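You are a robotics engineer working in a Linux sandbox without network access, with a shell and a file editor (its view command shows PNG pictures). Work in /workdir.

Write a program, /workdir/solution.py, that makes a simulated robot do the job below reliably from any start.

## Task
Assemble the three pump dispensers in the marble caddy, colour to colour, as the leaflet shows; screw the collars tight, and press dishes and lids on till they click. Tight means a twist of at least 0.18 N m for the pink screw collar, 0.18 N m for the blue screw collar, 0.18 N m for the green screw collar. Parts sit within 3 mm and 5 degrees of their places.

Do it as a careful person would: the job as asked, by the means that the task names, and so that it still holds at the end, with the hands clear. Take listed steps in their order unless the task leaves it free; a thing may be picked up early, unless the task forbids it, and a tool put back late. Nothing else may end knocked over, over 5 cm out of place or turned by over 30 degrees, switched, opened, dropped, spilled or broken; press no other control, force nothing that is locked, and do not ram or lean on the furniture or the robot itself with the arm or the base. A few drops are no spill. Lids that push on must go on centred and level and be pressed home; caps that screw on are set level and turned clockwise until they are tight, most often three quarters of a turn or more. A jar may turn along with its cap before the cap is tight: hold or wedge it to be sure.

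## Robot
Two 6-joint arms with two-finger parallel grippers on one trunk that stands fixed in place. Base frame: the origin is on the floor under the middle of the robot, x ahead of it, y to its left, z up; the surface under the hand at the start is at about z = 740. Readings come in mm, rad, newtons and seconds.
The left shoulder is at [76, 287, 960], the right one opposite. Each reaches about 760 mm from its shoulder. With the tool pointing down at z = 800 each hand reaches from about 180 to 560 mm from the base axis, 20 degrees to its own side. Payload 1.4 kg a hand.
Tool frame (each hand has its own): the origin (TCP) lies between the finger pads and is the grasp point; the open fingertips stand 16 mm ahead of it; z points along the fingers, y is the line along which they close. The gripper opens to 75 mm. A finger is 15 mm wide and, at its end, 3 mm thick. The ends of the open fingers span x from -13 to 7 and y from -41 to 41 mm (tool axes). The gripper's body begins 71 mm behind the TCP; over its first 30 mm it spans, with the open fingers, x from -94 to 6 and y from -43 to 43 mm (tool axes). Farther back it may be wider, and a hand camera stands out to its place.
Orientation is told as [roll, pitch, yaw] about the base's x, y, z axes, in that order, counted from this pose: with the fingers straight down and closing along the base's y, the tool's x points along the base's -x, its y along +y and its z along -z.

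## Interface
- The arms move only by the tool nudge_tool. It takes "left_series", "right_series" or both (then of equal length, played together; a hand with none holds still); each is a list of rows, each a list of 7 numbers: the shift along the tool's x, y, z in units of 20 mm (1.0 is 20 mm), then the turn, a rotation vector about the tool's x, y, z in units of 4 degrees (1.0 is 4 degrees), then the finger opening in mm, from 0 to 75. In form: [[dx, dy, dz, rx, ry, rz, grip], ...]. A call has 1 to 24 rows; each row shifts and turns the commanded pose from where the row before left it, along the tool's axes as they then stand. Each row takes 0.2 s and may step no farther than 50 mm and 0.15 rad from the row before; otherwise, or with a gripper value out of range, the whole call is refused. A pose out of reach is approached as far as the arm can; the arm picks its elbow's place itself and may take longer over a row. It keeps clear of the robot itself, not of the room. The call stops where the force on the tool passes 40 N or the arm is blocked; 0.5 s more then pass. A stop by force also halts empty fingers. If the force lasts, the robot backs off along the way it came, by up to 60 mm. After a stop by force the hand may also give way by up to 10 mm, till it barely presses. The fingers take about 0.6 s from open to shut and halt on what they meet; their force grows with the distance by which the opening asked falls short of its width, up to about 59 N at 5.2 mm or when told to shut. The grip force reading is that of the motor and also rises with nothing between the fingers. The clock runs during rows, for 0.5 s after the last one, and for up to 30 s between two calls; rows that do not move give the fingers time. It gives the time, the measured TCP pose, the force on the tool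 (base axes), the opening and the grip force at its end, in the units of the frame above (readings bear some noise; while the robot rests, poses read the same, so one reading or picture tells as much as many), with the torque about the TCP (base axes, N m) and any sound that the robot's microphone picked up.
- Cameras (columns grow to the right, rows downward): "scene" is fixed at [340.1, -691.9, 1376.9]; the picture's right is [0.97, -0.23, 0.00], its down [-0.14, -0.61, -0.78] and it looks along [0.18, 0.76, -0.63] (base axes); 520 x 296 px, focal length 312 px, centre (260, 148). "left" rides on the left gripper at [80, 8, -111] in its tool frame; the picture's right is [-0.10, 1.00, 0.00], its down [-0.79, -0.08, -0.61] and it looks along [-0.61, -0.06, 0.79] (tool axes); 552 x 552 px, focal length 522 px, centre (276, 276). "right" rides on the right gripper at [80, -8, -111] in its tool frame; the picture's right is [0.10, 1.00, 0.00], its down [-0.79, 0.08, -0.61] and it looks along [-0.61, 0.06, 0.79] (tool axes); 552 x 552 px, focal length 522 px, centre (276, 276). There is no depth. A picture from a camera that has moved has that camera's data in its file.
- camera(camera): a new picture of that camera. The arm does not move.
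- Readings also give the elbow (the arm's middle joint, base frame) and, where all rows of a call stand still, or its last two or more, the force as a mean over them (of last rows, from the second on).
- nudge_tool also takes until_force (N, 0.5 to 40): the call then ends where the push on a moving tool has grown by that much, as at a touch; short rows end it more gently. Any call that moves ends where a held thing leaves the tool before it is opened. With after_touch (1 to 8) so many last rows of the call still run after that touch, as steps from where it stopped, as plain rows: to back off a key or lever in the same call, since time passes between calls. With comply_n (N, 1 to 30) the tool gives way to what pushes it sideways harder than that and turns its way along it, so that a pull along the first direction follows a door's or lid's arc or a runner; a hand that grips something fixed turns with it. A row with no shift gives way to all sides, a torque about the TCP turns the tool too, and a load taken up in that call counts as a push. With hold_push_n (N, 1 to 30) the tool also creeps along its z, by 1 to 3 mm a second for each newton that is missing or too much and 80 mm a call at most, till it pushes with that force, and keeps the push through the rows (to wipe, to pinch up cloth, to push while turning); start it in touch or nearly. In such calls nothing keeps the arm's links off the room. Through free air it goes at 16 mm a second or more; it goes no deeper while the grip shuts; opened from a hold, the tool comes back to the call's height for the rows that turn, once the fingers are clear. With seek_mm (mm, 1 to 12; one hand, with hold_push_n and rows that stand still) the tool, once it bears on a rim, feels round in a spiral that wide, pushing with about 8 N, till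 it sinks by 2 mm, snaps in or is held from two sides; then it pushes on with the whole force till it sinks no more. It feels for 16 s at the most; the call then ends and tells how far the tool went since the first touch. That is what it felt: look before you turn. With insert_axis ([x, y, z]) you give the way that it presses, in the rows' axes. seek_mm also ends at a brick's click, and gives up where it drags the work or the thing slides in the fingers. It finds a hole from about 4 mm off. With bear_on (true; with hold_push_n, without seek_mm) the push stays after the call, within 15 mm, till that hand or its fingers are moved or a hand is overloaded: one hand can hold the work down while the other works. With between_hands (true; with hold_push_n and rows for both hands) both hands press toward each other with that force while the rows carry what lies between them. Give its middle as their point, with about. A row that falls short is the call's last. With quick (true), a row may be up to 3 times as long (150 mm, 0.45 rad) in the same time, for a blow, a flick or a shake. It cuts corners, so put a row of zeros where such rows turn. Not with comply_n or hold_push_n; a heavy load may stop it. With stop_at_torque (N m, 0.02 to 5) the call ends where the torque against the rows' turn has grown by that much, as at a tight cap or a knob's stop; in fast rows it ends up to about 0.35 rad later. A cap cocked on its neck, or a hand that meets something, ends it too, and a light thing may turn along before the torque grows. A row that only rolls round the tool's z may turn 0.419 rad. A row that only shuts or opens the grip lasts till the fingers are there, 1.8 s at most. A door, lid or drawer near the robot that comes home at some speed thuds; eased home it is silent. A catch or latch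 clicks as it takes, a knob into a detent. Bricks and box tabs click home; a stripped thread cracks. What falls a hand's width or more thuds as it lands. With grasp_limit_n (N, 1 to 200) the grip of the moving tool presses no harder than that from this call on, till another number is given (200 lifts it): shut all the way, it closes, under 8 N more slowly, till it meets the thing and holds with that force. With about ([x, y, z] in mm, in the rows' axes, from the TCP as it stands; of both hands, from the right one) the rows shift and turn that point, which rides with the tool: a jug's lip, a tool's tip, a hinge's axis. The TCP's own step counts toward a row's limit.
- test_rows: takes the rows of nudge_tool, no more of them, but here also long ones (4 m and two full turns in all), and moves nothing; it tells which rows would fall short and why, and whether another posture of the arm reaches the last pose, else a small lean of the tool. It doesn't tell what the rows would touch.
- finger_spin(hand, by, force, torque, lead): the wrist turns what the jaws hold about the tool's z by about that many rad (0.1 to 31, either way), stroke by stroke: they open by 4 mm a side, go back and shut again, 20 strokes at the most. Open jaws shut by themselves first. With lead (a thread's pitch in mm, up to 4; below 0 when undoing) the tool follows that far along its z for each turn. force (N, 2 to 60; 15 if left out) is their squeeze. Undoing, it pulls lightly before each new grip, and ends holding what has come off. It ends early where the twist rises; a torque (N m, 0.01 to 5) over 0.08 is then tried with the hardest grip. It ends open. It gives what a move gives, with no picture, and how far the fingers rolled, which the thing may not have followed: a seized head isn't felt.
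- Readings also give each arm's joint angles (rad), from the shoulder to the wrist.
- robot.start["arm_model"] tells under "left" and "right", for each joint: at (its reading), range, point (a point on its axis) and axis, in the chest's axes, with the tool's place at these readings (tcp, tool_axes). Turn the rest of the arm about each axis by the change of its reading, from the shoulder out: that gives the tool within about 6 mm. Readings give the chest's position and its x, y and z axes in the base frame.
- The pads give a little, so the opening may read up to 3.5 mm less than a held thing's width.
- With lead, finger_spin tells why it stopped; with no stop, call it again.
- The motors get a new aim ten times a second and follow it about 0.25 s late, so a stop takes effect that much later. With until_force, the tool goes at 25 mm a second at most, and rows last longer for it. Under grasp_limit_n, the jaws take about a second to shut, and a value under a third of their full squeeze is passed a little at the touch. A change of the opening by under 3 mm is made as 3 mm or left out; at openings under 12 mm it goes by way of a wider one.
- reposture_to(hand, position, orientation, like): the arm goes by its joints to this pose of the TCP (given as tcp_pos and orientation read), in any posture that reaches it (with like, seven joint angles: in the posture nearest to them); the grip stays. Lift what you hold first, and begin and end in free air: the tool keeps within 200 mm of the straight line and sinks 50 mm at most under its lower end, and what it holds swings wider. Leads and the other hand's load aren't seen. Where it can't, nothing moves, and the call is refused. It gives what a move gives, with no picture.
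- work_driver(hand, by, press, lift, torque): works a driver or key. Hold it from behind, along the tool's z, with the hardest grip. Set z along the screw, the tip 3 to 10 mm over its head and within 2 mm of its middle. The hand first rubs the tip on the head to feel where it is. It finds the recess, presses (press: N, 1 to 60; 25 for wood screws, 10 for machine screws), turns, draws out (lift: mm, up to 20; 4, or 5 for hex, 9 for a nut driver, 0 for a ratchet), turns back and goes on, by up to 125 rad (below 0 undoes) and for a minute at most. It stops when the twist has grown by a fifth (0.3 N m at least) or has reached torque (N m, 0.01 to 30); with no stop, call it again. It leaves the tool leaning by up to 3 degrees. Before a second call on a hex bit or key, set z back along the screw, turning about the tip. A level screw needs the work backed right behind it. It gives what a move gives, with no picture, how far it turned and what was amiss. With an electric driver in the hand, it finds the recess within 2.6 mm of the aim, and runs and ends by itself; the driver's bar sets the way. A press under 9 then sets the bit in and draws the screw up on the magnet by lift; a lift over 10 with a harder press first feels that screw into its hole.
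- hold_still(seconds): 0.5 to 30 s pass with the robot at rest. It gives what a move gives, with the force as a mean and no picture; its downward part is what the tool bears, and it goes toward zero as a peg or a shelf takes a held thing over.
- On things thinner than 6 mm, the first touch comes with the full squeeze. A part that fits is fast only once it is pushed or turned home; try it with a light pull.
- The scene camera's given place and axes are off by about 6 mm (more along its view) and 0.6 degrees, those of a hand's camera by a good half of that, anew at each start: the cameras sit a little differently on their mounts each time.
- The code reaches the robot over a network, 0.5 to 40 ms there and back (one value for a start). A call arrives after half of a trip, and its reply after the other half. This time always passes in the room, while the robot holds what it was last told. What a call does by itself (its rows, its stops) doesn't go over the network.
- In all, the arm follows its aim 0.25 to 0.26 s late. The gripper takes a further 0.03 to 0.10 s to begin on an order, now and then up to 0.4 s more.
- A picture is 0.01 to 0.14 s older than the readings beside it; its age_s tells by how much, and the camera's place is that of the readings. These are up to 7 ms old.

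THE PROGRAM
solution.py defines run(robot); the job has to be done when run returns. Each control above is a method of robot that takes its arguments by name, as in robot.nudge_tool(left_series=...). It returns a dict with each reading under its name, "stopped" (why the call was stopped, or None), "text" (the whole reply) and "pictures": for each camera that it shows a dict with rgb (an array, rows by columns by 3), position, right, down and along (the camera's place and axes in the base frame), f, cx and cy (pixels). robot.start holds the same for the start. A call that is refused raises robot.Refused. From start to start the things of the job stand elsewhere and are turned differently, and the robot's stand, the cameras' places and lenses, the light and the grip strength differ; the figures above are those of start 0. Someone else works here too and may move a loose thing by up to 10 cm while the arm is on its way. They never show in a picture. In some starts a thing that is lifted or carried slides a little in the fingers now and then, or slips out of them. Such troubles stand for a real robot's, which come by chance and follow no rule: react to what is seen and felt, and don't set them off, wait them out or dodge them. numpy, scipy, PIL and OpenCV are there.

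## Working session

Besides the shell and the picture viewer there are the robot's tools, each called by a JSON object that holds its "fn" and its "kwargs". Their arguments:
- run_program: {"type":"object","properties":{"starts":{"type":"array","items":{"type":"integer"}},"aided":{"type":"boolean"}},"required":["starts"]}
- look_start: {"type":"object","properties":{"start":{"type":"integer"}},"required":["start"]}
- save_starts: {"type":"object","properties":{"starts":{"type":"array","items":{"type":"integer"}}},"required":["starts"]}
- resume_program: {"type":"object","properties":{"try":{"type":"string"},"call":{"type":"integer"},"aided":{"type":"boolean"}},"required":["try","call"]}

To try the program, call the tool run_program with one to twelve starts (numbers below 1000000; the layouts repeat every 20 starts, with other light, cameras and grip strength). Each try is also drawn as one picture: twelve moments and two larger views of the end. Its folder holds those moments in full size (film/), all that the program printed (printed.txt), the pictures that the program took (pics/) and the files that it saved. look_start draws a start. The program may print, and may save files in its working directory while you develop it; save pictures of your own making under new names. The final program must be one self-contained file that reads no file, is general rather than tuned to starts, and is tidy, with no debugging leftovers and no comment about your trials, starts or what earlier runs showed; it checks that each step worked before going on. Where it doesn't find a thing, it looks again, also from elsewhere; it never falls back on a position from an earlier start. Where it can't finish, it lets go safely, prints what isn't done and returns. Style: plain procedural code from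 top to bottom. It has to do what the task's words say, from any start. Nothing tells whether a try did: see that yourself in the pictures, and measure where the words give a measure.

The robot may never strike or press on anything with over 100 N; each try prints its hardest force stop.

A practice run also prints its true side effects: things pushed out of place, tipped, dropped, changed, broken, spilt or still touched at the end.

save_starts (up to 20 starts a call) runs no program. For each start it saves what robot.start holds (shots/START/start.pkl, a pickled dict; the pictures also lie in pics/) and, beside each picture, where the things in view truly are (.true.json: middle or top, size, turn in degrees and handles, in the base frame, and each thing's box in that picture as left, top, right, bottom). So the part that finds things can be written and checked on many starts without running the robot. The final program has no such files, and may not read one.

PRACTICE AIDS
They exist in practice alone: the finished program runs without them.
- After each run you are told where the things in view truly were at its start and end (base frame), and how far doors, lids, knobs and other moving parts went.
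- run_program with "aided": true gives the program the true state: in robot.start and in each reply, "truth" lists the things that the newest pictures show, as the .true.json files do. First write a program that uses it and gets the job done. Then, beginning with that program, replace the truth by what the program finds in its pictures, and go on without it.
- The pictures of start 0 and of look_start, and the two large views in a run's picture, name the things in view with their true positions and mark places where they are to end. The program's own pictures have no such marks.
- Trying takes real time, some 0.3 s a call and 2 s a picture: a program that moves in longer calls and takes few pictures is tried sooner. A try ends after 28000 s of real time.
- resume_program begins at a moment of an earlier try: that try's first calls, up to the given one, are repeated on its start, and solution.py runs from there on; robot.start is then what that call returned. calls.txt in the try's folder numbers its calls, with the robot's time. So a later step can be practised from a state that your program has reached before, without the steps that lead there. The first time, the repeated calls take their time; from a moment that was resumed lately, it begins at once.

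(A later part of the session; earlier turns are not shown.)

{"fn": "run_program", "kwargs": {"starts": [1,2,12,3,4,5], "aided": true}}

```text
start 1: the program ran to its end; ended at 1108 s after 462 calls; force stops 0; side effects: pump collar blue is still touched; picture: runs/023_start1/film.png
truly, at the start (base frame, mm): marble dispenser caddy middle [483.0, 40.0, 753.0], turned -90.0 degrees; pink square bottle middle [500.0, 363.0, 789.0], turned -98.0 degrees; pink pump core middle [380.0, 304.0, 795.0], turned -98.0 degrees; blue square bottle middle [489.0, 289.0, 789.0], turned -98.0 degrees; blue pump core middle [401.0, 453.0, 795.0], turned -98.0 degrees; green square bottle middle [510.0, 437.0, 789.0], turned -98.0 degrees; green pump core middle [391.0, 378.0, 795.0], turned -98.0 degrees; pink screw collar middle [365.0, -177.0, 758.0], turned -90.0 degrees; steel pump dish middle [443.0, -177.0, 757.0], turned -90.0 degrees; pink dust lid middle [521.0, -327.0, 767.0], turned -90.0 degrees; blue screw collar middle [365.0, -252.0, 758.0], turned -90.0 degrees; steel pump dish middle [443.0, -252.0, 757.0], turned -90.0 degrees; blue dust lid middle [521.0, -177.0, 767.0], turned -90.0 degrees; green screw collar middle [365.0, -327.0, 758.0], turned -90.0 degrees; steel pump dish middle [443.0, -327.0, 757.0], turned -90.0 degrees; green dust lid middle [521.0, -252.0, 767.0], turned -90.0 degrees
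truly, at the end (base frame, mm): marble dispenser caddy middle [483.0, 40.0, 753.0], turned -90.0 degrees; pink square bottle middle [487.0, 108.0, 789.0], turned -91.0 degrees; pink pump core middle [487.0, 108.0, 813.0], turned -122.0 degrees; blue square bottle middle [491.0, 15.0, 878.0], turned 10.0 degrees; blue pump core middle [491.0, 16.0, 902.0], turned -57.0 degrees; green square bottle middle [488.0, -26.0, 791.0], turned -90.0 degrees; green pump core middle [488.0, -24.0, 815.0], turned -157.0 degrees; pink screw collar middle [487.0, 108.0, 831.0], turned -7.0 degrees; steel pump dish middle [443.0, -177.0, 757.0], turned -90.0 degrees; pink dust lid middle [521.0, -327.0, 767.0], turned -90.0 degrees; blue screw collar middle [492.0, 17.0, 925.0], turned 33.0 degrees; steel pump dish middle [443.0, -252.0, 757.0], turned -90.0 degrees; blue dust lid middle [521.0, -177.0, 767.0], turned -90.0 degrees; green screw collar middle [365.0, -327.0, 758.0], turned -90.0 degrees; steel pump dish middle [443.0, -327.0, 757.0], turned -90.0 degrees; green dust lid middle [521.0, -252.0, 767.0], turned -90.0 degrees
the caddy can't be seen under the blue collar
the caddy can't be found
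the caddy can't be found
the caddy can't be found
the caddy can't be found
the caddy can't be found
the right hand did not get through (held back)
the right hand did not get through (held back)
the right hand did not get through (held back)
the caddy can't be found
the right hand can't reach that far
the right hand can't reach that far
the right hand can't reach that far
the right hand can't reach that far
the right hand can't reach that far
the right hand can't reach that far
the right hand can't reach that far
the right hand can't reach that far
the right hand can't reach that far
the right hand can't reach that far
the right hand can't reach that far
the right hand can't reach that far
Not fitted: blue collar, green collar, pink dish, blue dish, green dish, pink lid, blue lid, green lid
cpu 364 calls 462

start 2: the program ran to its end; ended at 1307 s after 703 calls; force stops 0; side effects: none; picture: runs/023_start2/film.png
truly, at the start (base frame, mm): marble dispenser caddy middle [483.0, 40.0, 753.0], turned -90.0 degrees; pink square bottle middle [493.0, 366.0, 789.0], turned -89.0 degrees; pink pump core middle [384.0, 290.0, 795.0], turned -89.0 degrees; blue square bottle middle [494.0, 291.0, 789.0], turned -89.0 degrees; pink screw collar middle [342.0, -175.0, 758.0], turned -87.0 degrees; steel pump dish middle [420.0, -170.0, 757.0], turned -87.0 degrees; pink dust lid middle [506.0, -316.0, 767.0], turned -87.0 degrees; blue screw collar middle [346.0, -250.0, 758.0], turned -87.0 degrees; steel pump dish middle [424.0, -245.0, 757.0], turned -87.0 degrees; blue dust lid middle [497.0, -166.0, 767.0], turned -87.0 degrees; green screw collar middle [351.0, -325.0, 758.0], turned -87.0 degrees; steel pump dish middle [428.0, -320.0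, 757.0], turned -87.0 degrees; green dust lid middle [502.0, -241.0, 767.0], turned -87.0 degrees; right pump dispenser parts board middle [424.0, -245.0, 744.0], turned -87.0 degrees; left pump dispenser parts board middle [443.0, 366.0, 762.0], turned -89.0 degrees
truly, at the end (base frame, mm): marble dispenser caddy middle [483.0, 40.0, 753.0], turned -90.0 degrees; pink square bottle middle [487.0, 108.0, 789.0], turned -90.0 degrees; pink pump core middle [487.0, 108.0, 813.0], turned -112.0 degrees; blue square bottle middle [487.0, 40.0, 789.0], turned -90.0 degrees; blue pump core middle [487.0, 40.0, 813.0], turned -155.0 degrees; green square bottle middle [487.0, -28.0, 789.0], turned -90.0 degrees; green pump core middle [487.0, -27.0, 813.0], turned -135.0 degrees; blue dust lid middle [487.0, 40.0, 854.0], turned -65.0 degrees; green screw collar middle [487.0, -28.0, 831.0], turned -61.0 degrees; green dust lid middle [487.0, -28.0, 854.0], turned -60.0 degrees; left pump dispenser parts board middle [442.0, 365.0, 762.0], turned -89.0 degrees; right pump dispenser parts board middle [424.0, -245.0, 744.0], turned -87.0 degrees
the blue dish is not where it was
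the caddy can't be seen under the pink lid
All three dispensers are assembled.
cpu 193 calls 703

start 12: the program ran to its end; ended at 1749 s after 676 calls; force stops 0; side effects: none; picture: runs/023_start12/film.png
truly, at the start (base frame, mm): marble dispenser caddy middle [483.0, 40.0, 753.0], turned -90.0 degrees; pink square bottle middle [507.0, 336.0, 789.0], turned -99.0 degrees; pink pump core middle [386.0, 279.0, 795.0], turned -99.0 degrees; blue square bottle middle [495.0, 262.0, 789.0], turned -99.0 degrees; green square bottle middle [519.0, 410.0, 789.0], turned -99.0 degrees; green pump core middle [399.0, 353.0, 795.0], turned -99.0 degrees; pink screw collar middle [323.0, -180.0, 758.0], turned -86.0 degrees; steel pump dish middle [401.0, -175.0, 757.0], turned -86.0 degrees; pink dust lid middle [488.0, -320.0, 767.0], turned -86.0 degrees; blue screw collar middle [328.0, -255.0, 758.0], turned -86.0 degrees; steel pump dish middle [406.0, -250.0, 757.0], turned -86.0 degrees; blue dust lid middle [479.0, -170.0, 767.0], turned -86.0 degrees; green screw collar middle [332.0, -329.0, 758.0], turned -86.0 degrees; steel pump dish middle [410.0, -325.0, 757.0], turned -86.0 degrees; green dust lid middle [483.0, -245.0, 767.0], turned -86.0 degrees; right pump dispenser parts board middle [406.0, -250.0, 744.0], turned -86.0 degrees
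truly, at the end (base frame, mm): marble dispenser caddy middle [483.0, 40.0, 753.0], turned -90.0 degrees; pink square bottle middle [487.0, 108.0, 789.0], turned -89.0 degrees; pink pump core middle [487.0, 108.0, 813.0], turned -119.0 degrees; blue square bottle middle [404.0, 39.0, 774.0], turned -85.0 degrees; blue pump core middle [370.0, 35.0, 758.0], turned -21.0 degrees; green square bottle middle [487.0, -28.0, 789.0], turned -90.0 degrees; green pump core middle [487.0, -28.0, 813.0], turned -146.0 degrees; pink screw collar middle [487.0, 108.0, 831.0], turned -155.0 degrees; steel pump dish middle [401.0, -175.0, 757.0], turned -86.0 degrees; pink dust lid middle [488.0, -320.0, 767.0], turned -86.0 degrees; blue screw collar middle [325.0, -250.0, 758.0], turned -80.0 degrees; steel pump dish middle [406.0, -248.0, 757.0], turned -88.0 degrees; blue dust lid middle [479.0, -170.0, 767.0], turned -86.0 degrees; green screw collar middle [487.0, -28.0, 837.0], turned -32.0 degrees; steel pump dish middle [410.0, -325.0, 757.0], turned -86.0 degrees; green dust lid middle [484.0, -245.0, 767.0], turned -86.0 degrees
the caddy can't be seen under the blue collar
the caddy can't be found
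the caddy can't be found
the blue collar needs another grasp
the blue bottle can't be made out
the blue bottle can't be made out
the caddy can't be seen under the green collar
the caddy can't be seen under the green collar
the caddy can't be seen under the green collar
the green collar can't be seen on the green bottle
the green collar can't be seen on the green bottle
the green collar can't be seen on the green bottle
the pink bottle can't be made out
the pink bottle can't be made out
the pink bottle can't be made out
the pink bottle can't be made out
the pink bottle can't be made out
the pink bottle can't be made out
Not fitted: blue collar, green collar, pink dish, blue dish, green dish, pink lid, blue lid, green lid
cpu 663 calls 676

start 3: the program ran to its end; ended at 1412 s after 754 calls; force stops 0; side effects: none; picture: runs/023_start3/film.png
truly, at the start (base frame, mm): marble dispenser caddy middle [483.0, 40.0, 753.0], turned -90.0 degrees; pink square bottle middle [510.0, 365.0, 789.0], turned -95.0 degrees; pink pump core middle [395.0, 299.0, 795.0], turned -95.0 degrees; blue square bottle middle [504.0, 290.0, 789.0], turned -95.0 degrees; blue pump core middle [407.0, 449.0, 795.0], turned -95.0 degrees; green square bottle middle [516.0, 440.0, 789.0], turned -95.0 degrees; green pump core middle [401.0, 374.0, 795.0], turned -95.0 degrees; pink screw collar middle [363.0, -180.0, 758.0], turned -87.0 degrees; steel pump dish middle [441.0, -176.0, 757.0], turned -87.0 degrees; pink dust lid middle [527.0, -321.0, 767.0], turned -87.0 degrees; blue screw collar middle [367.0, -255.0, 758.0], turned -87.0 degrees; steel pump dish middle [445.0, -250.0, 757.0], turned -87.0 degrees; blue dust lid middle [519.0, -171.0, 767.0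], turned -87.0 degrees; green screw collar middle [371.0, -330.0, 758.0], turned -87.0 degrees; steel pump dish middle [449.0, -325.0, 757.0], turned -87.0 degrees; green dust lid middle [523.0, -246.0, 767.0], turned -87.0 degrees
truly, at the end (base frame, mm): marble dispenser caddy middle [483.0, 40.0, 753.0], turned -90.0 degrees; pink square bottle middle [487.0, 109.0, 789.0], turned -90.0 degrees; pink pump core middle [488.0, 108.0, 813.0], turned -113.0 degrees; blue square bottle middle [487.0, 40.0, 789.0], turned -90.0 degrees; blue pump core middle [487.0, 40.0, 813.0], turned -153.0 degrees; green square bottle middle [487.0, -28.0, 789.0], turned -90.0 degrees; green pump core middle [487.0, -28.0, 813.0], turned -142.0 degrees; steel pump dish middle [539.0, -115.0, 755.0], turned 3.0 degrees; pink dust lid middle [487.0, 109.0, 854.0], turned -42.0 degrees; blue screw collar middle [487.0, 40.0, 831.0], turned -130.0 degrees; blue dust lid middle [529.0, -172.0, 767.0], turned -94.0 degrees; green dust lid middle [487.0, -28.0, 854.0], turned -61.0 degrees; left pump dispenser parts board middle [460.0, 369.0, 762.0], turned -95.0 degrees; right pump dispenser parts board middle [445.0, -250.0, 744.0], turned -87.0 degrees
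the caddy can't be seen under the pink collar
the right hand did not get through (stopped in row 6 (right hand): the held thing left the tool; the commanded pose is now the measured one)
the blue dish can't be found
the blue dish can't be found
the blue dish can't be found
the blue dish can't be found
the blue dish can't be found
Not fitted: blue dish, blue lid
cpu 216 calls 754

start 4: the program ran to its end; ended at 1327 s after 695 calls; force stops 0; side effects: none; picture: runs/023_start4/film.png
truly, at the start (base frame, mm): marble dispenser caddy middle [483.0, 40.0, 753.0], turned -90.0 degrees; pink square bottle middle [518.0, 350.0, 789.0], turned -93.0 degrees; pink pump core middle [404.0, 282.0, 795.0], turned -93.0 degrees; blue square bottle middle [514.0, 275.0, 789.0], turned -93.0 degrees; blue pump core middle [413.0, 431.0, 795.0], turned -93.0 degrees; green square bottle middle [523.0, 425.0, 789.0], turned -93.0 degrees; green pump core middle [409.0, 356.0, 795.0], turned -93.0 degrees; pink screw collar middle [366.0, -170.0, 758.0], turned -93.0 degrees; steel pump dish middle [444.0, -174.0, 757.0], turned -93.0 degrees; pink dust lid middle [515.0, -328.0, 767.0], turned -93.0 degrees; blue screw collar middle [363.0, -245.0, 758.0], turned -93.0 degrees; steel pump dish middle [440.0, -249.0, 757.0], turned -93.0 degrees; blue dust lid middle [522.0, -178.0, 767.0], turned -93.0 degrees; green screw collar middle [359.0, -320.0, 758.0], turned -93.0 degrees; steel pump dish middle [437.0, -324.0, 757.0], turned -93.0 degrees; green dust lid middle [518.0, -253.0, 767.0], turned -93.0 degrees
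truly, at the end (base frame, mm): marble dispenser caddy middle [483.0, 40.0, 753.0], turned -90.0 degrees; pink square bottle middle [487.0, 108.0, 789.0], turned -90.0 degrees; pink pump core middle [486.0, 108.0, 813.0], turned -114.0 degrees; blue square bottle middle [487.0, 40.0, 789.0], turned -90.0 degrees; blue pump core middle [486.0, 40.0, 813.0], turned -143.0 degrees; green square bottle middle [487.0, -28.0, 789.0], turned -90.0 degrees; green pump core middle [487.0, -28.0, 813.0], turned -133.0 degrees; pink dust lid middle [487.0, 108.0, 854.0], turned -45.0 degrees; blue dust lid middle [487.0, 40.0, 854.0], turned -69.0 degrees; green dust lid middle [487.0, -28.0, 854.0], turned -65.0 degrees; left pump dispenser parts board middle [468.0, 353.0, 762.0], turned -93.0 degrees; right pump dispenser parts board middle [440.0, -249.0, 744.0], turned -93.0 degrees
All three dispensers are assembled.
cpu 193 calls 695

start 5: the program ran to its end; ended at 1354 s after 725 calls; force stops 0; side effects: none; picture: runs/023_start5/film.png
truly, at the start (base frame, mm): marble dispenser caddy middle [483.0, 40.0, 753.0], turned -90.0 degrees; pink square bottle middle [502.0, 377.0, 789.0], turned -76.0 degrees; pink pump core middle [413.0, 277.0, 795.0], turned -76.0 degrees; blue square bottle middle [520.0, 304.0, 789.0], turned -76.0 degrees; green square bottle middle [484.0, 449.0, 789.0], turned -76.0 degrees; pink screw collar middle [365.0, -177.0, 758.0], turned -90.0 degrees; steel pump dish middle [443.0, -177.0, 757.0], turned -90.0 degrees; pink dust lid middle [521.0, -327.0, 767.0], turned -90.0 degrees; blue screw collar middle [365.0, -252.0, 758.0], turned -90.0 degrees; steel pump dish middle [443.0, -252.0, 757.0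], turned -90.0 degrees; blue dust lid middle [521.0, -177.0, 767.0], turned -90.0 degrees; green screw collar middle [365.0, -327.0, 758.0], turned -90.0 degrees; steel pump dish middle [443.0, -327.0, 757.0], turned -90.0 degrees; green dust lid middle [521.0, -252.0, 767.0], turned -90.0 degrees; right pump dispenser parts board middle [443.0, -252.0, 744.0], turned -90.0 degrees; left pump dispenser parts board middle [453.0, 364.0, 762.0], turned -76.0 degrees
truly, at the end (base frame, mm): marble dispenser caddy middle [483.0, 40.0, 753.0], turned -90.0 degrees; pink square bottle middle [487.0, 108.0, 789.0], turned -90.0 degrees; pink pump core middle [488.0, 108.0, 813.0], turned -113.0 degrees; blue square bottle middle [487.0, 40.0, 789.0], turned -90.0 degrees; blue pump core middle [487.0, 40.0, 813.0], turned -113.0 degrees; green square bottle middle [487.0, -28.0, 789.0], turned -90.0 degrees; green pump core middle [486.0, -28.0, 813.0], turned -133.0 degrees; pink dust lid middle [487.0, 108.0, 854.0], turned -45.0 degrees; blue dust lid middle [487.0, 40.0, 854.0], turned -67.0 degrees; green screw collar middle [487.0, -28.0, 831.0], turned -66.0 degrees; green dust lid middle [487.0, -28.0, 854.0], turned -65.0 degrees; left pump dispenser parts board middle [452.0, 364.0, 762.0], turned -76.0 degrees; right pump dispenser parts board middle [443.0, -252.0, 744.0], turned -90.0 degrees
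the blue core is not in the fingers as it should be
the blue core is not in the fingers as it should be
the blue core is not in the fingers as it should be
the blue core is not in the fingers as it should be
the pink core is not in the fingers as it should be
All three dispensers are assembled.
cpu 207 calls 725
```

```bash
cd /workdir/runs; grep -B22 -A6 -m1 ">>>" 023_start1/trace.txt | cut -c1-150; echo; grep -B16 -A4 -m1 ">>>" 023_start12/trace.txt | cut -c1-150
```

```text
     caddy ok q 0.76 n 302 tint 1.00 [-0.1 -0.2 -0.7 | -0.2 -0.2 0.4]
     blue bottle ok q 0.92 n 157 tint 1.00 [-0.0 0.2 -0.1 | 0.1 0.1 0.5]
 #324 t=603 tool [472.48  32.69 863.28] open 36.9
     blue collar ok q 0.87 n 71 tint 1.00 [-0.3 -0.3 0.2 | -0.1 -0.1 -0.0]
     caddy ok q 0.82 n 333 tint 1.00 [2.0 -1.8 0.4 | -0.1 0.0 -0.2]
     blue bottle ok q 0.91 n 136 tint 1.00 [0.1 0.1 -0.2 | -0.1 0.0 0.5]
  OFF [-3.1 2.1 24.4 | -0.1 -0.1 0.0] truth ([483.0, 42.0, 855.0], 17.0, 0) ([487.0, 40.0, 789.0], -90.0, 0)
 #326 t=607 tool [474.46  28.17 866.15] open 36.9
     blue collar ok q 0.89 n 71 tint 1.00 [0.1 0.1 -0.0 | 0.0 0.0 -0.0]
     caddy ok q 0.82 n 354 tint 1.00 [-0.2 -0.6 -0.2 | -0.2 0.0 0.0]
     blue bottle ok q 0.83 n 126 tint 1.00 [0.1 0.2 -0.2 | 0.0 -0.0 0.5]
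  OFF [-1.0 -1.9 27.5 | -0.2 0.1 0.0] truth ([485.0, 38.0, 858.0], 17.0, 0) ([487.0, 40.0, 789.0], -90.0, 0)
 #328 t=610 tool [476.53  30.16 865.81] open 36.9
     blue collar ok q 0.90 n 72 tint 1.00 [0.1 0.0 -0.0 | 0.0 -0.1 -0.0]
     caddy ok q 0.82 n 348 tint 1.00 [-0.3 0.6 -0.3 | -0.2 0.0 -0.0]
     blue bottle ok q 0.87 n 126 tint 1.00 [0.2 0.2 -0.3 | 0.1 -0.1 0.5]
  OFF [1.4 -0.4 27.5 | 0.2 0.0 0.0] truth ([488.0, 40.0, 858.0], 16.0, 0) ([487.0, 40.0, 789.0], -90.0, 0)
  push 3.0 rows 12 F [0.1, 1.0, -0.5] T [-0.01, 0.0, 0.0] yaw 39
 #330 t=614 tool [474.58  29.43 845.23] open 36.9
     blue collar ok q 0.71 n 50 tint 1.00 [-0.2 -0.2 0.2 | -0.2 0.3 -0.0]
     caddy FAIL q 0.58 n 310 tint 1.00 [-0.3 -0.5 0.8 | -0.1 -0.2 0.2]
     caddy FAIL q 0.58 n 312 tint 1.00 [-0.3 -0.5 0.9 | -0.1 -0.3 0.2]
>>> the caddy can't be seen under the blue collar
 #333 t=620 tool [420.01  37.81 891.68] open 36.9
     blue collar ok q 0.73 n 60 tint 1.00 [-0.0 -0.0 0.0 | -0.0 -0.0 -0.0]
     caddy FAIL q 0.19 n 81 tint 0.00 [-0.2 0.2 -1.3 | -0.8 -0.4 1.7]
     caddy FAIL q 0.26 n 104 tint 0.00 [11.1 3.3 -9.0 | 0.2 -0.2 -0.1]
 #335 t=624 tool [379.96 -18.79 946.86] open 36.9
     spot caddy None 7.5s

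  OFF [-2.1 0.5 23.2 | -0.4 0.4 0.0] truth ([485.0, 40.0, 854.0], 33.0, 0) ([487.0, 40.0, 789.0], -90.0, 0)
 #332 t=607 tool [483.42  40.56 867.96] open 36.7
     blue collar ok q 0.92 n 67 tint 1.00 [0.3 0.2 -0.1 | 0.0 -0.0 -0.0]
     caddy ok q 0.69 n 342 tint 1.00 [0.7 0.0 -0.3 | -0.1 -0.1 0.0]
     blue bottle ok q 0.84 n 121 tint 1.00 [-0.1 -0.3 0.1 | -0.0 0.0 -0.3]
  OFF [2.3 2.5 28.0 | 0.3 -0.3 0.0] truth ([489.0, 42.0, 859.0], 33.0, 1) ([487.0, 40.0, 789.0], -90.0, 0)
 #334 t=610 tool [482.05  38.51 868.2 ] open 36.7
     blue collar ok q 0.89 n 67 tint 1.00 [0.1 0.0 -0.0 | 0.0 -0.1 -0.0]
     caddy ok q 0.72 n 347 tint 1.00 [0.0 -0.4 0.1 | -0.1 -0.1 -0.0]
     blue bottle ok q 0.85 n 127 tint 1.00 [-0.3 -0.4 0.3 | 0.0 0.0 -0.5]
  OFF [1.1 0.9 27.9 | 0.1 -0.4 0.0] truth ([488.0, 41.0, 859.0], 33.0, 0) ([487.0, 40.0, 789.0], -90.0, 0)
  push 3.0 rows 12 F [1.3, 0.4, 2.1] T [-0.06, 0.07, -0.02] yaw 39
 #336 t=614 tool [480.88  37.51 846.56] open 36.7
     blue collar ok q 0.72 n 44 tint 1.00 [-0.3 -0.2 0.1 | 0.2 -0.1 -0.0]
     caddy FAIL q 0.58 n 307 tint 1.00 [-0.6 -0.0 0.5 | 0.1 -0.2 -0.4]
     caddy FAIL q 0.58 n 309 tint 1.00 [-0.6 -0.0 0.5 | 0.1 -0.2 -0.4]
>>> the caddy can't be seen under the blue collar
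 #339 t=620 tool [477.69   4.42 902.92] open 36.7
     blue collar ok q 0.72 n 54 tint 0.88 [-0.0 0.0 0.0 | 0.3 -0.4 0.0]
     caddy FAIL q 0.42 n 194 tint 1.00 [1.5 -3.0 -0.3 | -0.5 -0.2 -0.4]
     caddy FAIL q 0.36 n 188 tint 1.00 [2.0 -4.1 0.4 | -0.2 -0.5 0.2]
```

```bash
cd /workdir; ls; ls dev; wc -l dev/p*.py dev/harness.py
```

```text
__pycache__
dev
pics
py
runs
shots
solution.py
start0
build.sh
cal_caddy.py
cal_finger.py
cal_kin.py
cal_parts.py
geo.py
harness.py
kin.py
lib0.py
mont.py
off.py
old
ov.py
p1.py
p2.py
p3.py
p4.py
p5.py
p6.py
res.sh
show_parts.py
t_plan.py
t_vis.py
x1.py
x10.py
x2.py
x3.py
x4.py
x5.py
x6.py
x7.py
x8.py
x9.py
  410 dev/p1.py
  260 dev/p2.py
  274 dev/p3.py
  123 dev/p4.py
  229 dev/p5.py
  131 dev/p6.py
  112 dev/harness.py
 1539 total
```

```bash
cd /workdir; cat dev/p1.py
```

```text
"""Assemble three pump dispensers in the caddy: bottles, cores, collars, dishes, lids.

Each hand camera is calibrated on its own fingers and on the caddy.  Parts are then
found and followed by fitting their outlines to the pictures.  Lengths are in mm,
angles in rad, and poses are 4 x 4 matrices in the base frame unless named otherwise.
"""
from types import SimpleNamespace as Record

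import cv2
import numpy as np
from scipy.spatial import ConvexHull
from scipy.spatial.transform import Rotation

UP = np.array([0.0, 0.0, 1.0])
DEG = np.pi / 180
TABLE_Z, BOARD_Z = 740.0, 748.0
COLOURS = ("pink", "blue", "green")
TINTS = {"pink": 1, "blue": 2, "green": 3, "steel": 4}
LAST_ROW = 405                      # the gripper's body hides the picture from here on
RANDOM = np.random.default_rng(0)


class Trouble(Exception):
    """A step did not work out."""


# ---------------------------------------------------------------- geometry

def unit(v):
    return v / np.maximum(np.linalg.norm(v, axis=-1, keepdims=True), 1e-9)


def rot(vector):
    return cv2.Rodrigues(np.asarray(vector, float))[0]


def rotvec(matrix):
    return Rotation.from_matrix(matrix).as_rotvec()


def frame(place=(0, 0, 0), axes=np.eye(3)):
    pose = np.eye(4)
    pose[:3, :3], pose[:3, 3] = axes, place
    return pose


def upright(x, y, z, yaw=0.0):
    return frame((x, y, z), rot((0, 0, yaw)))


def inv(pose):
    return frame(-pose[:3, :3].T @ pose[:3, 3], pose[:3, :3].T)


def carry(pose, points):
    return np.asarray(points, float) @ pose[:3, :3].T + pose[:3, 3]


def bump(pose, step):
    """The pose shifted by step[:3] and turned about its own origin by step[3:]."""
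    return frame(pose[:3, 3] + step[:3], rot(step[3:]) @ pose[:3, :3])


def gap(a, b):
    """The step that bumps b into a."""
    return np.r_[a[:3, 3] - b[:3, 3], rotvec(a[:3, :3] @ b[:3, :3].T)]


def distance(a, b):
    return np.linalg.norm(a[:3, 3] - b[:3, 3])


def raised(pose, height):
    return frame(height * UP) @ pose


def yaw_of(pose):
    return np.arctan2(-pose[0, 1], pose[1, 1])


def standing(pose):
    return upright(*pose[:3, 3], yaw_of(pose))


def lean_of(pose):
    return np.arccos(np.clip(pose[2, 2], -1, 1))


# ---------------------------------------------------------------- shapes
# A shape has edge samples (point, direction, the normals of its two faces, whether it
# shows only as an outline, whether it lies in a hole, length), convex solids that hide
# what is behind them, and points at which its colour shows.

def ring(half_x, half_y, radius, z, n=4, at=(0, 0)):
    """A rounded rectangle, or a circle if the radius fills it."""
    points = []
    for k, (sx, sy) in enumerate(((1, 1), (-1, 1), (-1, -1), (1, -1))):
        t = (k + np.arange(n + (half_x > radius)) / n) * np.pi / 2
        points.append(np.c_[at[0] + sx * (half_x - radius) + radius * np.cos(t),
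                            at[1] + sy * (half_y - radius) + radius * np.sin(t), np.full(len(t), z)])
    return np.vstack(points)


def circle(radius, z, n=12):
    return ring(radius, radius, radius, z, n)


def square(half, z, at=(0, 0)):
    return np.array([(at[0] + sx * half, at[1] + sy * half, z) for sx, sy in ((1, 1), (-1, 1), (-1, -1), (1, -1))])


def segments(a, b, face1, face2, outline=False, sunk=False, step=2.0):
    length = np.linalg.norm(b - a, axis=1)
    count = np.maximum(np.round(length / step), 1).astype(int)
    i = np.repeat(np.arange(len(a)), count)
    t = (np.arange(len(i)) - np.repeat(np.cumsum(count) - count, count) + 0.5) / count[i]
    ones = np.ones((len(a), 1))
    rest = np.c_[unit(b - a), face1 * ones, face2 * ones, outline * ones, sunk * ones, length / count]
    return np.c_[a[i] + t[:, None] * (b - a)[i], rest[i]]


def loop(points, face1, face2=None, **how):
    return segments(points, np.roll(points, -1, 0), face1, face1 if face2 is None else face2, **how)


def inward(points):
    return unit(np.cross(UP, np.roll(points, -1, 0) - points))


def stack(rings, kinds, step=2.0):
    """Edges of a body given by rings from the foot up; a ring is an (o)utline, a (c)rease or unseen (-)."""
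    faces = [unit(np.cross(np.roll(a + b, -1, 0) - a - b, b - a + np.roll(b - a, -1, 0)))
             for a, b in zip(rings, rings[1:])]
    edges = [loop(points, below, above, outline=kind == "o", step=step)
             for points, below, above, kind in zip(rings, [-UP] + faces, faces + [UP], kinds) if kind != "-"]
    edges += [segments(a, b, np.roll(face, 1, 0), face, outline=True, step=step)
              for a, b, face in zip(rings, rings[1:], faces) if b[0, 2] - a[0, 2] > 2.5]
    return np.vstack(edges)


def solid(*points):
    planes = ConvexHull(np.vstack(points)).equations
    return planes[np.unique(np.round(planes, 2), axis=0, return_index=True)[1]]


def lathe(profile, kinds, pieces, spots, extra=()):
    edges = stack([circle(r, z) for r, z in profile], kinds)
    solids = [solid(*[circle(*profile[k], 5) for k in piece]) for piece in pieces]
    return Record(edges=np.vstack([edges, *extra]), solids=solids, spots=np.vstack(spots), height=profile[-1][1],
                  radius=max(r for r, _ in profile), round=True)


def bottle_shape():
    body = [ring(23.0, 23.0, 4.4, 0), ring(24.1, 24.1, 5.5, 1.4), ring(24.1, 24.1, 5.5, 64.8), ring(19.5, 19.5, 1, 69.9)]
    bore, mouth = circle(7.8, 80.4), circle(9.1, 81.9)
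    label = np.array([(24.1, -18.1, 34.6), (24.1, 18.1, 34.6), (24.1, 18.1, 48.9), (24.1, -18.1, 48.9)])
    turns = [rot(UP * k * np.pi / 2) for k in range(4)]
    shape = lathe([(14, 69.9), (14, 79.8), (12.5, 81.9)], "-oo", [(0, 1, 2)], [square(17, 68), square(8, 69)],
                  [stack(body, "oooo"), loop(bore, unit(inward(bore) + UP), sunk=True),
                   loop(mouth, UP, unit(inward(mouth) + UP), outline=True)]
                  + [loop(label @ turn.T, turn[:, 0]) for turn in turns])
    shape.solids.append(solid(*body))
    shape.radius, shape.round = 31.0, False
    return shape


def caddy_shape():
    body = [ring(110, 42, 7.8, 0.6, 6), ring(110, 42, 7.8, 25, 6), ring(109, 41, 6.8, 26, 6)]
    edges = [stack(body, "ooo", step=3)]
    for x in WELLS:
        mouth, neck = square(25.9, 26, (x, WELL_Y)), square(24.3, 24.3, (x, WELL_Y))
        edges += [loop(ring(19.9, 4.95, 4, 26.1, at=(x, STRIPE_Y)), UP),
                  loop(mouth, UP, unit(inward(mouth) + UP), outline=True, step=3),
                  loop(neck, inward(neck), sunk=True, step=3)]
    spots = np.array([(x + dx, STRIPE_Y, 26) for x in WELLS for dx in (-12, 0, 12)], float)
    return Record(edges=np.vstack(edges), solids=[solid(*body)], spots=spots, height=26.0, radius=118.0, round=False)


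def finger_shape(opening):
    """Both fingers in the tool frame, as the hand camera sees them."""
    rim = np.array([(6.19, 17.88, -37.24), (5.91, 7.55, -11.77), (5.86, 2.65, 15.73), (5.01, 0.16, 15.76),
                    (-5.3, 0.13, 15.57), (-17.78, 0.15, 1.85), (-32.49, 1.13, -14.47)])
    root = np.array([(6, 3, -70), (6, 30, -70), (-80, 4, -70), (-5.3, 2.6, 15.5)])
    edges, solids = [], []
    for side in (-1, 1):
        points, back = (p * (1, side, 1) + (0, side * opening / 2, 0) for p in (rim, root))
        edges.append(segments(points[:-1], points[1:], -UP, -UP))
        solids += [solid(points[1:], [(6, side * (opening / 2 + 0.7), -12)]),
                   solid(points[[0, 1, 6]], back[:3], [(6, side * (opening / 2 + 0.7), -12)])]
    return Record(edges=np.vstack(edges), solids=solids, round=False)


def joined(shape, part, place):
    """The shape with a part fitted onto it at a place."""
    edges = np.c_[part.edges[:, :3] + place, part.edges[:, 3:]]
    solids = [np.c_[planes[:, :3], planes[:, 3] - planes[:, :3] @ place] for planes in part.solids]
    return Record(**{**vars(shape), "edges": np.vstack([shape.edges, edges]), "solids": shape.solids + solids,
                     "height": max(shape.height, part.height + place[2])})


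WELLS, WELL_Y, WELL_FLOOR, STRIPE_Y = (-68.05, 0.0, 68.05), 4.0, 8.0, -32.1
SHAPES = {
    "caddy": caddy_shape(),
    "rail": Record(solids=[solid(ring(115, 14, 1, 0), ring(115, 14, 1, 36))], height=36.0),
    "bottle": bottle_shape(),
    "core": lathe([(3, 0), (3, 49.8), (4.1, 49.8), (7.4, 52.9), (7.4, 62), (12.8, 62), (12.8, 63.8), (6.4, 63.8),
                   (6.4, 80.8), (3.95, 80.8), (3.95, 89), (3.05, 89.8)], "o-oo-oo-o-oo",
                  [(0, 1), (2, 3, 4), (5, 6), (7, 8), (9, 10, 11)], [circle(8, 63, 1), circle(2, 71, 1)]),
    "collar": lathe([(18.75, 0.2), (18.75, 13.3), (16.55, 13.3), (16.55, 18), (15.55, 19.85)], "oo-oo",
                    [(0, 1), (2, 3, 4)], [circle(12, 18, 2)], [loop(circle(6.95, 19.85), UP)]),
    "dish": lathe([(7.05, 0.1), (7.05, 8.9), (14.8, 8.9), (14.8, 18)], "o-oo", [(0, 1), (2, 3)], [circle(7, 18, 2)],
                  [loop(circle(14.05, 18), UP, inward(circle(14.05, 18)), outline=True)]),
    "lid": lathe([(19.05, 0.2), (19.05, 36), (18, 38.05)], "ooo", [(0, 1, 2)], [circle(12, 36, 1), circle(12, 12, 1)]),
}

# Per kind: the height on the part at which it is gripped and its width there; its height over
# its base's foot when it first meets the base, when it comes to rest on it, and when it is home;
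# how far off the middle it may be as it meets the base; and the push (N) that takes it home.
PARTS = {
    "bottle": Record(grip=56.0, width=48.2, meets=26.0, rests=WELL_FLOOR, home=WELL_FLOOR, slack=1.5, push=5),
    "core": Record(grip=76.0, width=12.8, meets=82.0, rests=20.0, home=20.0, slack=2.5, push=4),
    "collar": Record(grip=11.5, width=37.5, meets=92.0, rests=79.7, home=72.3, slack=1.3, push=4),
    "dish": Record(grip=14.0, width=29.6, meets=109.8, rests=102.7, home=101.6, slack=1.0, push=14),
    "lid": Record(grip=24.0, width=38.1, meets=119.6, rests=87.2, home=86.0, slack=1.5, push=17),
}


# ---------------------------------------------------------------- vision

def develop(view, rgb):
    """Give a view its picture, the picture's colour classes and its distance to edges in 8 directions."""
    rgb = rgb.astype(np.float32)
    smooth = cv2.GaussianBlur(rgb, (0, 0), 1.1)
    r, g, b = np.moveaxis(smooth + 6, 2, 0)
    tint = np.zeros(r.shape, np.uint8)
    tint[(smooth.max(2) - smooth.min(2) < 0.2 * smooth.max(2))] = TINTS["steel"]
    tint[(g < 0.83 * r) & (b > 1.02 * g)] = TINTS["pink"]
    tint[(r < 0.7 * b) & (g < 0.92 * b)] = TINTS["blue"]
    tint[np.maximum(r, b) < 0.8 * g] = TINTS["green"]
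    dx, dy = (cv2.Sobel(np.sqrt(smooth + 10), -1, *axis) for axis in ((1, 0), (0, 1)))
    xx, xy, yy = (dx * dx).sum(2), (dx * dy).sum(2), (dy * dy).sum(2)
    angle, strength = 0.5 * np.arctan2(2 * xy, xx - yy), 100 * np.sqrt(xx + yy)
    edge = cv2.Canny((strength * np.cos(angle)).astype(np.int16), (strength * np.sin(angle)).astype(np.int16),
                     110, 200, L2gradient=True) > 0
    near = np.stack([cv2.distanceTransform((~edge | (np.cos(2 * angle - k * np.pi / 4) < 0.7)).astype(np.uint8),
                                           cv2.DIST_L2, 3) for k in range(8)])
    view.image, view.tint, view.near = cv2.GaussianBlur(rgb, (0, 0), 0.7), tint, np.minimum(near, 99)
    return view


def pixels(view, points):
    seen = (points - view.pose[:3, 3]) @ view.pose[:3, :3]
    return seen[..., :2] / np.maximum(seen[..., 2:], 1) * view.f + view.centre


def in_picture(view, at):
    return (at > 4).all(-1) & (at < (2 * view.centre[0] - 4, LAST_ROW)).all(-1)


def lookup(table, at, *layer):
    at = np.clip(np.round(at).astype(int), 0, np.array(table.shape[:-3:-1]) - 1)
    return table[(*layer, at[..., 1], at[..., 0])]


def hidden(planes, points, eye, margin):
    """Whether a convex solid, grown by the margin, lies between each point and the eye."""
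    a = points @ planes[:, :3].T + planes[:, 3] - margin
    b = planes[:, :3] @ eye + planes[:, 3] - margin
    t = a / np.where(np.abs(a - b) < 1e-9, 1e-9, a - b)
    return np.maximum(np.where(a > b, t, 0).max(1), 0) < np.minimum(np.where(a < b, t, 1).min(1), 1)


def screened(view, points, screens):
    """Whether any of the screens (shape, pose, margin) hides each point."""
    covered = np.zeros(len(points), bool)
    for shape, pose, margin in list(view.screens) + list(screens):
        back = inv(pose)
        for planes in shape.solids:
            covered |= hidden(planes, carry(back, points), carry(back, view.pose[:3, 3]), margin)
    return covered


def outline(view, shape, pose, screens=()):
    """The edge samples that the camera can see: base points, pixels, picture normals and weights."""
    edges, eye = shape.edges, carry(inv(pose), view.pose[:3, 3])
    ray = unit(eye - edges[:, :3])
    face1, face2 = (edges[:, 6:9] * ray).sum(1), (edges[:, 9:12] * ray).sum(1)
    shown = np.where(edges[:, 12] > 0, face1 * face2 < 0, np.maximum(face1, face2) > 0.1)
    shown &= in_picture(view, pixels(view, carry(pose, edges[:, :3])))
    edges, ray = edges[shown], ray[shown]
    start = edges[:, :3] + ray * np.where(edges[:, 13:14] > 0, 1.8 / np.clip(ray[:, 2:], 0.25, 1), 0.3)
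    shown = ~screened(view, carry(pose, edges[:, :3]), screens)
    for planes in shape.solids:
        shown &= ~hidden(planes, start, eye, -0.1)
    edges = edges[shown]
    points = carry(pose, edges[:, :3])
    at = pixels(view, points)
    along = pixels(view, points + 0.1 * edges[:, 3:6] @ pose[:3, :3].T) - at
    weight = np.minimum(10 * np.linalg.norm(along, axis=1) * edges[:, 14], 6) / 6
    return points, at, unit(along)[:, ::-1] * (-1, 1), weight


def direction_bins(normals):
    return np.round(np.arctan2(normals[:, 1], normals[:, 0]) * 8 / np.pi).astype(int) % 8


def nearest_edges(view, at, normals, reach):
    """For each sample, how far along its normal the likeliest edge lies, and that edge's strength."""
    steps = np.arange(-reach - 1, reach + 1.01, 0.5)
    line = at[:, None] + steps[None, :, None] * normals[:, None]
    across = (normals[:, ::-1] * (1, -1))[:, None]
    shade = sum(cv2.remap(view.image, (line + k * across).astype(np.float32), None, cv2.INTER_LINEAR,
                          borderMode=cv2.BORDER_REPLICATE) for k in (-1.5, 0, 1.5)) / 3
    slope, steps = np.linalg.norm(shade[:, 2:] - shade[:, :-2], axis=2), steps[2:-2]
    before, middle, after = slope[:, :-2], slope[:, 1:-1], slope[:, 2:]
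    merit = np.where((middle > before) & (middle >= after), np.sqrt(middle) * np.exp(-(steps / reach) ** 2), 0)
    best = np.arange(len(at)), merit.argmax(1)
    fine = 0.25 * (before - after)[best] / np.minimum((before - 2 * middle + after)[best], -1e-6)
    found = merit[best] > 0
    return (steps[best[1]] + fine) * found, middle[best] * found


def refine(view, shape, pose, prior, spread, screens=(), reaches=(5, 3, 2, 2)):
    """Least-squares fit of a shape's pose to the picture's edges; spread is the prior's doubt per axis."""
    stiffness = np.diag(np.asarray(spread, float) ** -2)
    for reach in reaches:
        points, at, normals, weight = outline(view, shape, pose, screens)
        if weight.sum() < 12:
            return Record(pose=pose, quality=0.0, support=0.0, doubt=np.diag(np.square(spread)))
        offset, strength = nearest_edges(view, at, normals, reach)
        seen = carry(inv(view.pose), points)
        pull = view.f * np.c_[normals, -(normals * seen[:, :2]).sum(1) / seen[:, 2]] / seen[:, 2:] @ view.pose[:3, :3].T
        slopes = np.c_[pull, np.cross(points - pose[:3, 3], pull)]
        step, strayed = np.zeros(6), gap(pose, prior)
        for scale in reach * np.array([0.8, 0.6, 0.4, 0.3, 0.25]):
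            trust = weight * strength ** 2 / (strength ** 2 + 64) / (1 + ((offset - slopes @ step) / scale) ** 2) ** 2
            weighted = slopes.T * trust * (2 / reach) ** 2
            step = np.linalg.solve(weighted @ slopes + stiffness, weighted @ offset - stiffness @ strayed)
        pose = bump(pose, step)
    agree = weight * (np.abs(offset - slopes @ step) < 1.0) * (strength > 3)
    every, agreed = ((pull.T * w) @ pull + np.eye(3) for w in (weight, agree))
    weakest = np.linalg.eigvals(np.linalg.solve(every, agreed)).real.min()
    return Record(pose=pose, quality=0.5 * (weakest + agree.sum() / weight.sum()), support=agree.sum(),
                  doubt=np.linalg.inv(weighted @ slopes + stiffness))


def coarse(view, shape, prior, spread, screens):
    """Home in on the pose by drawing many near the prior and keeping those that lie best on edges."""
    points, at, normals, weight = outline(view, shape, prior, screens)
    if len(points) < 12:
        return prior
    some = RANDOM.choice(len(points), 120, p=weight / weight.sum())
    arms, bins = points[some] - prior[:3, 3], direction_bins(normals[some])
    spread = np.asarray(spread, float)
    steps = RANDOM.normal(size=(600, 6)) * spread
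    for blur in (8, 6, 4, 3, 2.5, 2, 2):
        moved = prior[:3, 3] + steps[:, None, :3] + arms @ Rotation.from_rotvec(steps[:, 3:]).as_matrix().swapaxes(1, 2)
        misses = lookup(view.near, pixels(view, moved), bins)
        merit = (1 / (1 + (misses / blur) ** 2)).mean(1) - 0.002 * ((steps / spread) ** 2).sum(1)
        best = steps[np.argsort(-merit)[:20]]
        scatter = (best - best.mean(0))[RANDOM.integers(20, size=(2, 280))]
        steps = np.vstack([best, best[RANDOM.integers(10, size=280)] + 0.5 * (scatter[0] - scatter[1])
                           + RANDOM.normal(size=(280, 6)) * spread * 0.015 * blur])
    return bump(prior, best[0])


def locate(view, shape, prior, spread, screens=(), tries=3):
    """The best fit of a shape near the prior pose."""
    fits = [refine(view, shape, prior, prior, spread, screens)]
    for _ in range(tries):
        if max(fit.quality for fit in fits) > 0.9:
            break
        fits.append(refine(view, shape, coarse(view, shape, prior, spread, screens), prior, spread, screens))
    return max(fits, key=lambda fit: fit.quality * fit.support ** 0.2)


def tint_share(view, shape, pose, tint, screens=()):
    """The share of the shape's unhidden colour spots that show the tint; 0.5 if all are hidden."""
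    points = carry(pose, shape.spots)
    at = pixels(view, points)
    shown = in_picture(view, at) & ~screened(view, points, screens)
    return (lookup(view.tint, at) == tint)[shown].mean() if shown.any() else 0.5


def scan(view, shape, tint, middle, reach, yaws=(0.0,), count=4):
    """The likeliest upright poses of a shape on the level of middle, within reach of it."""
    offsets = np.stack(np.meshgrid(np.arange(-21, 22, 3.0), np.arange(-21, 22, 3.0), [0.0]), -1).reshape(-1, 3)
    tiles = np.arange(-np.ceil(reach / 45 - 0.5), np.ceil(reach / 45 + 0.5)) * 45
    found = []
    for dx in tiles:
        for dy in tiles:
            for yaw in yaws:
                pose = upright(middle[0] + dx, middle[1] + dy, middle[2], yaw)
                at = pixels(view, carry(pose, shape.spots) + offsets[:, None])
                share = ((lookup(view.tint, at) == tint) & in_picture(view, at)).mean(1)
                if share.max() < 0.45:
                    continue
                points, _, normals, weight = outline(view, shape, pose)
                if weight.sum() < 12:
                    continue
                shifts, share = offsets[share >= 0.45], share[share >= 0.45]
                misses = lookup(view.near, pixels(view, points + shifts[:, None]), direction_bins(normals))
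                merit = 1 / (1 + (misses / 4) ** 2) @ weight / (weight.sum() + 10) + 0.3 * share
                found.append((merit.max(), frame(shifts[merit.argmax()]) @ pose))
    poses = []
    for _, pose in sorted(found, key=lambda item: -item[0]):
        if len(poses) < count and all(distance(pose, other) > 10 for other in poses):
            poses.append(pose)
    return poses
```

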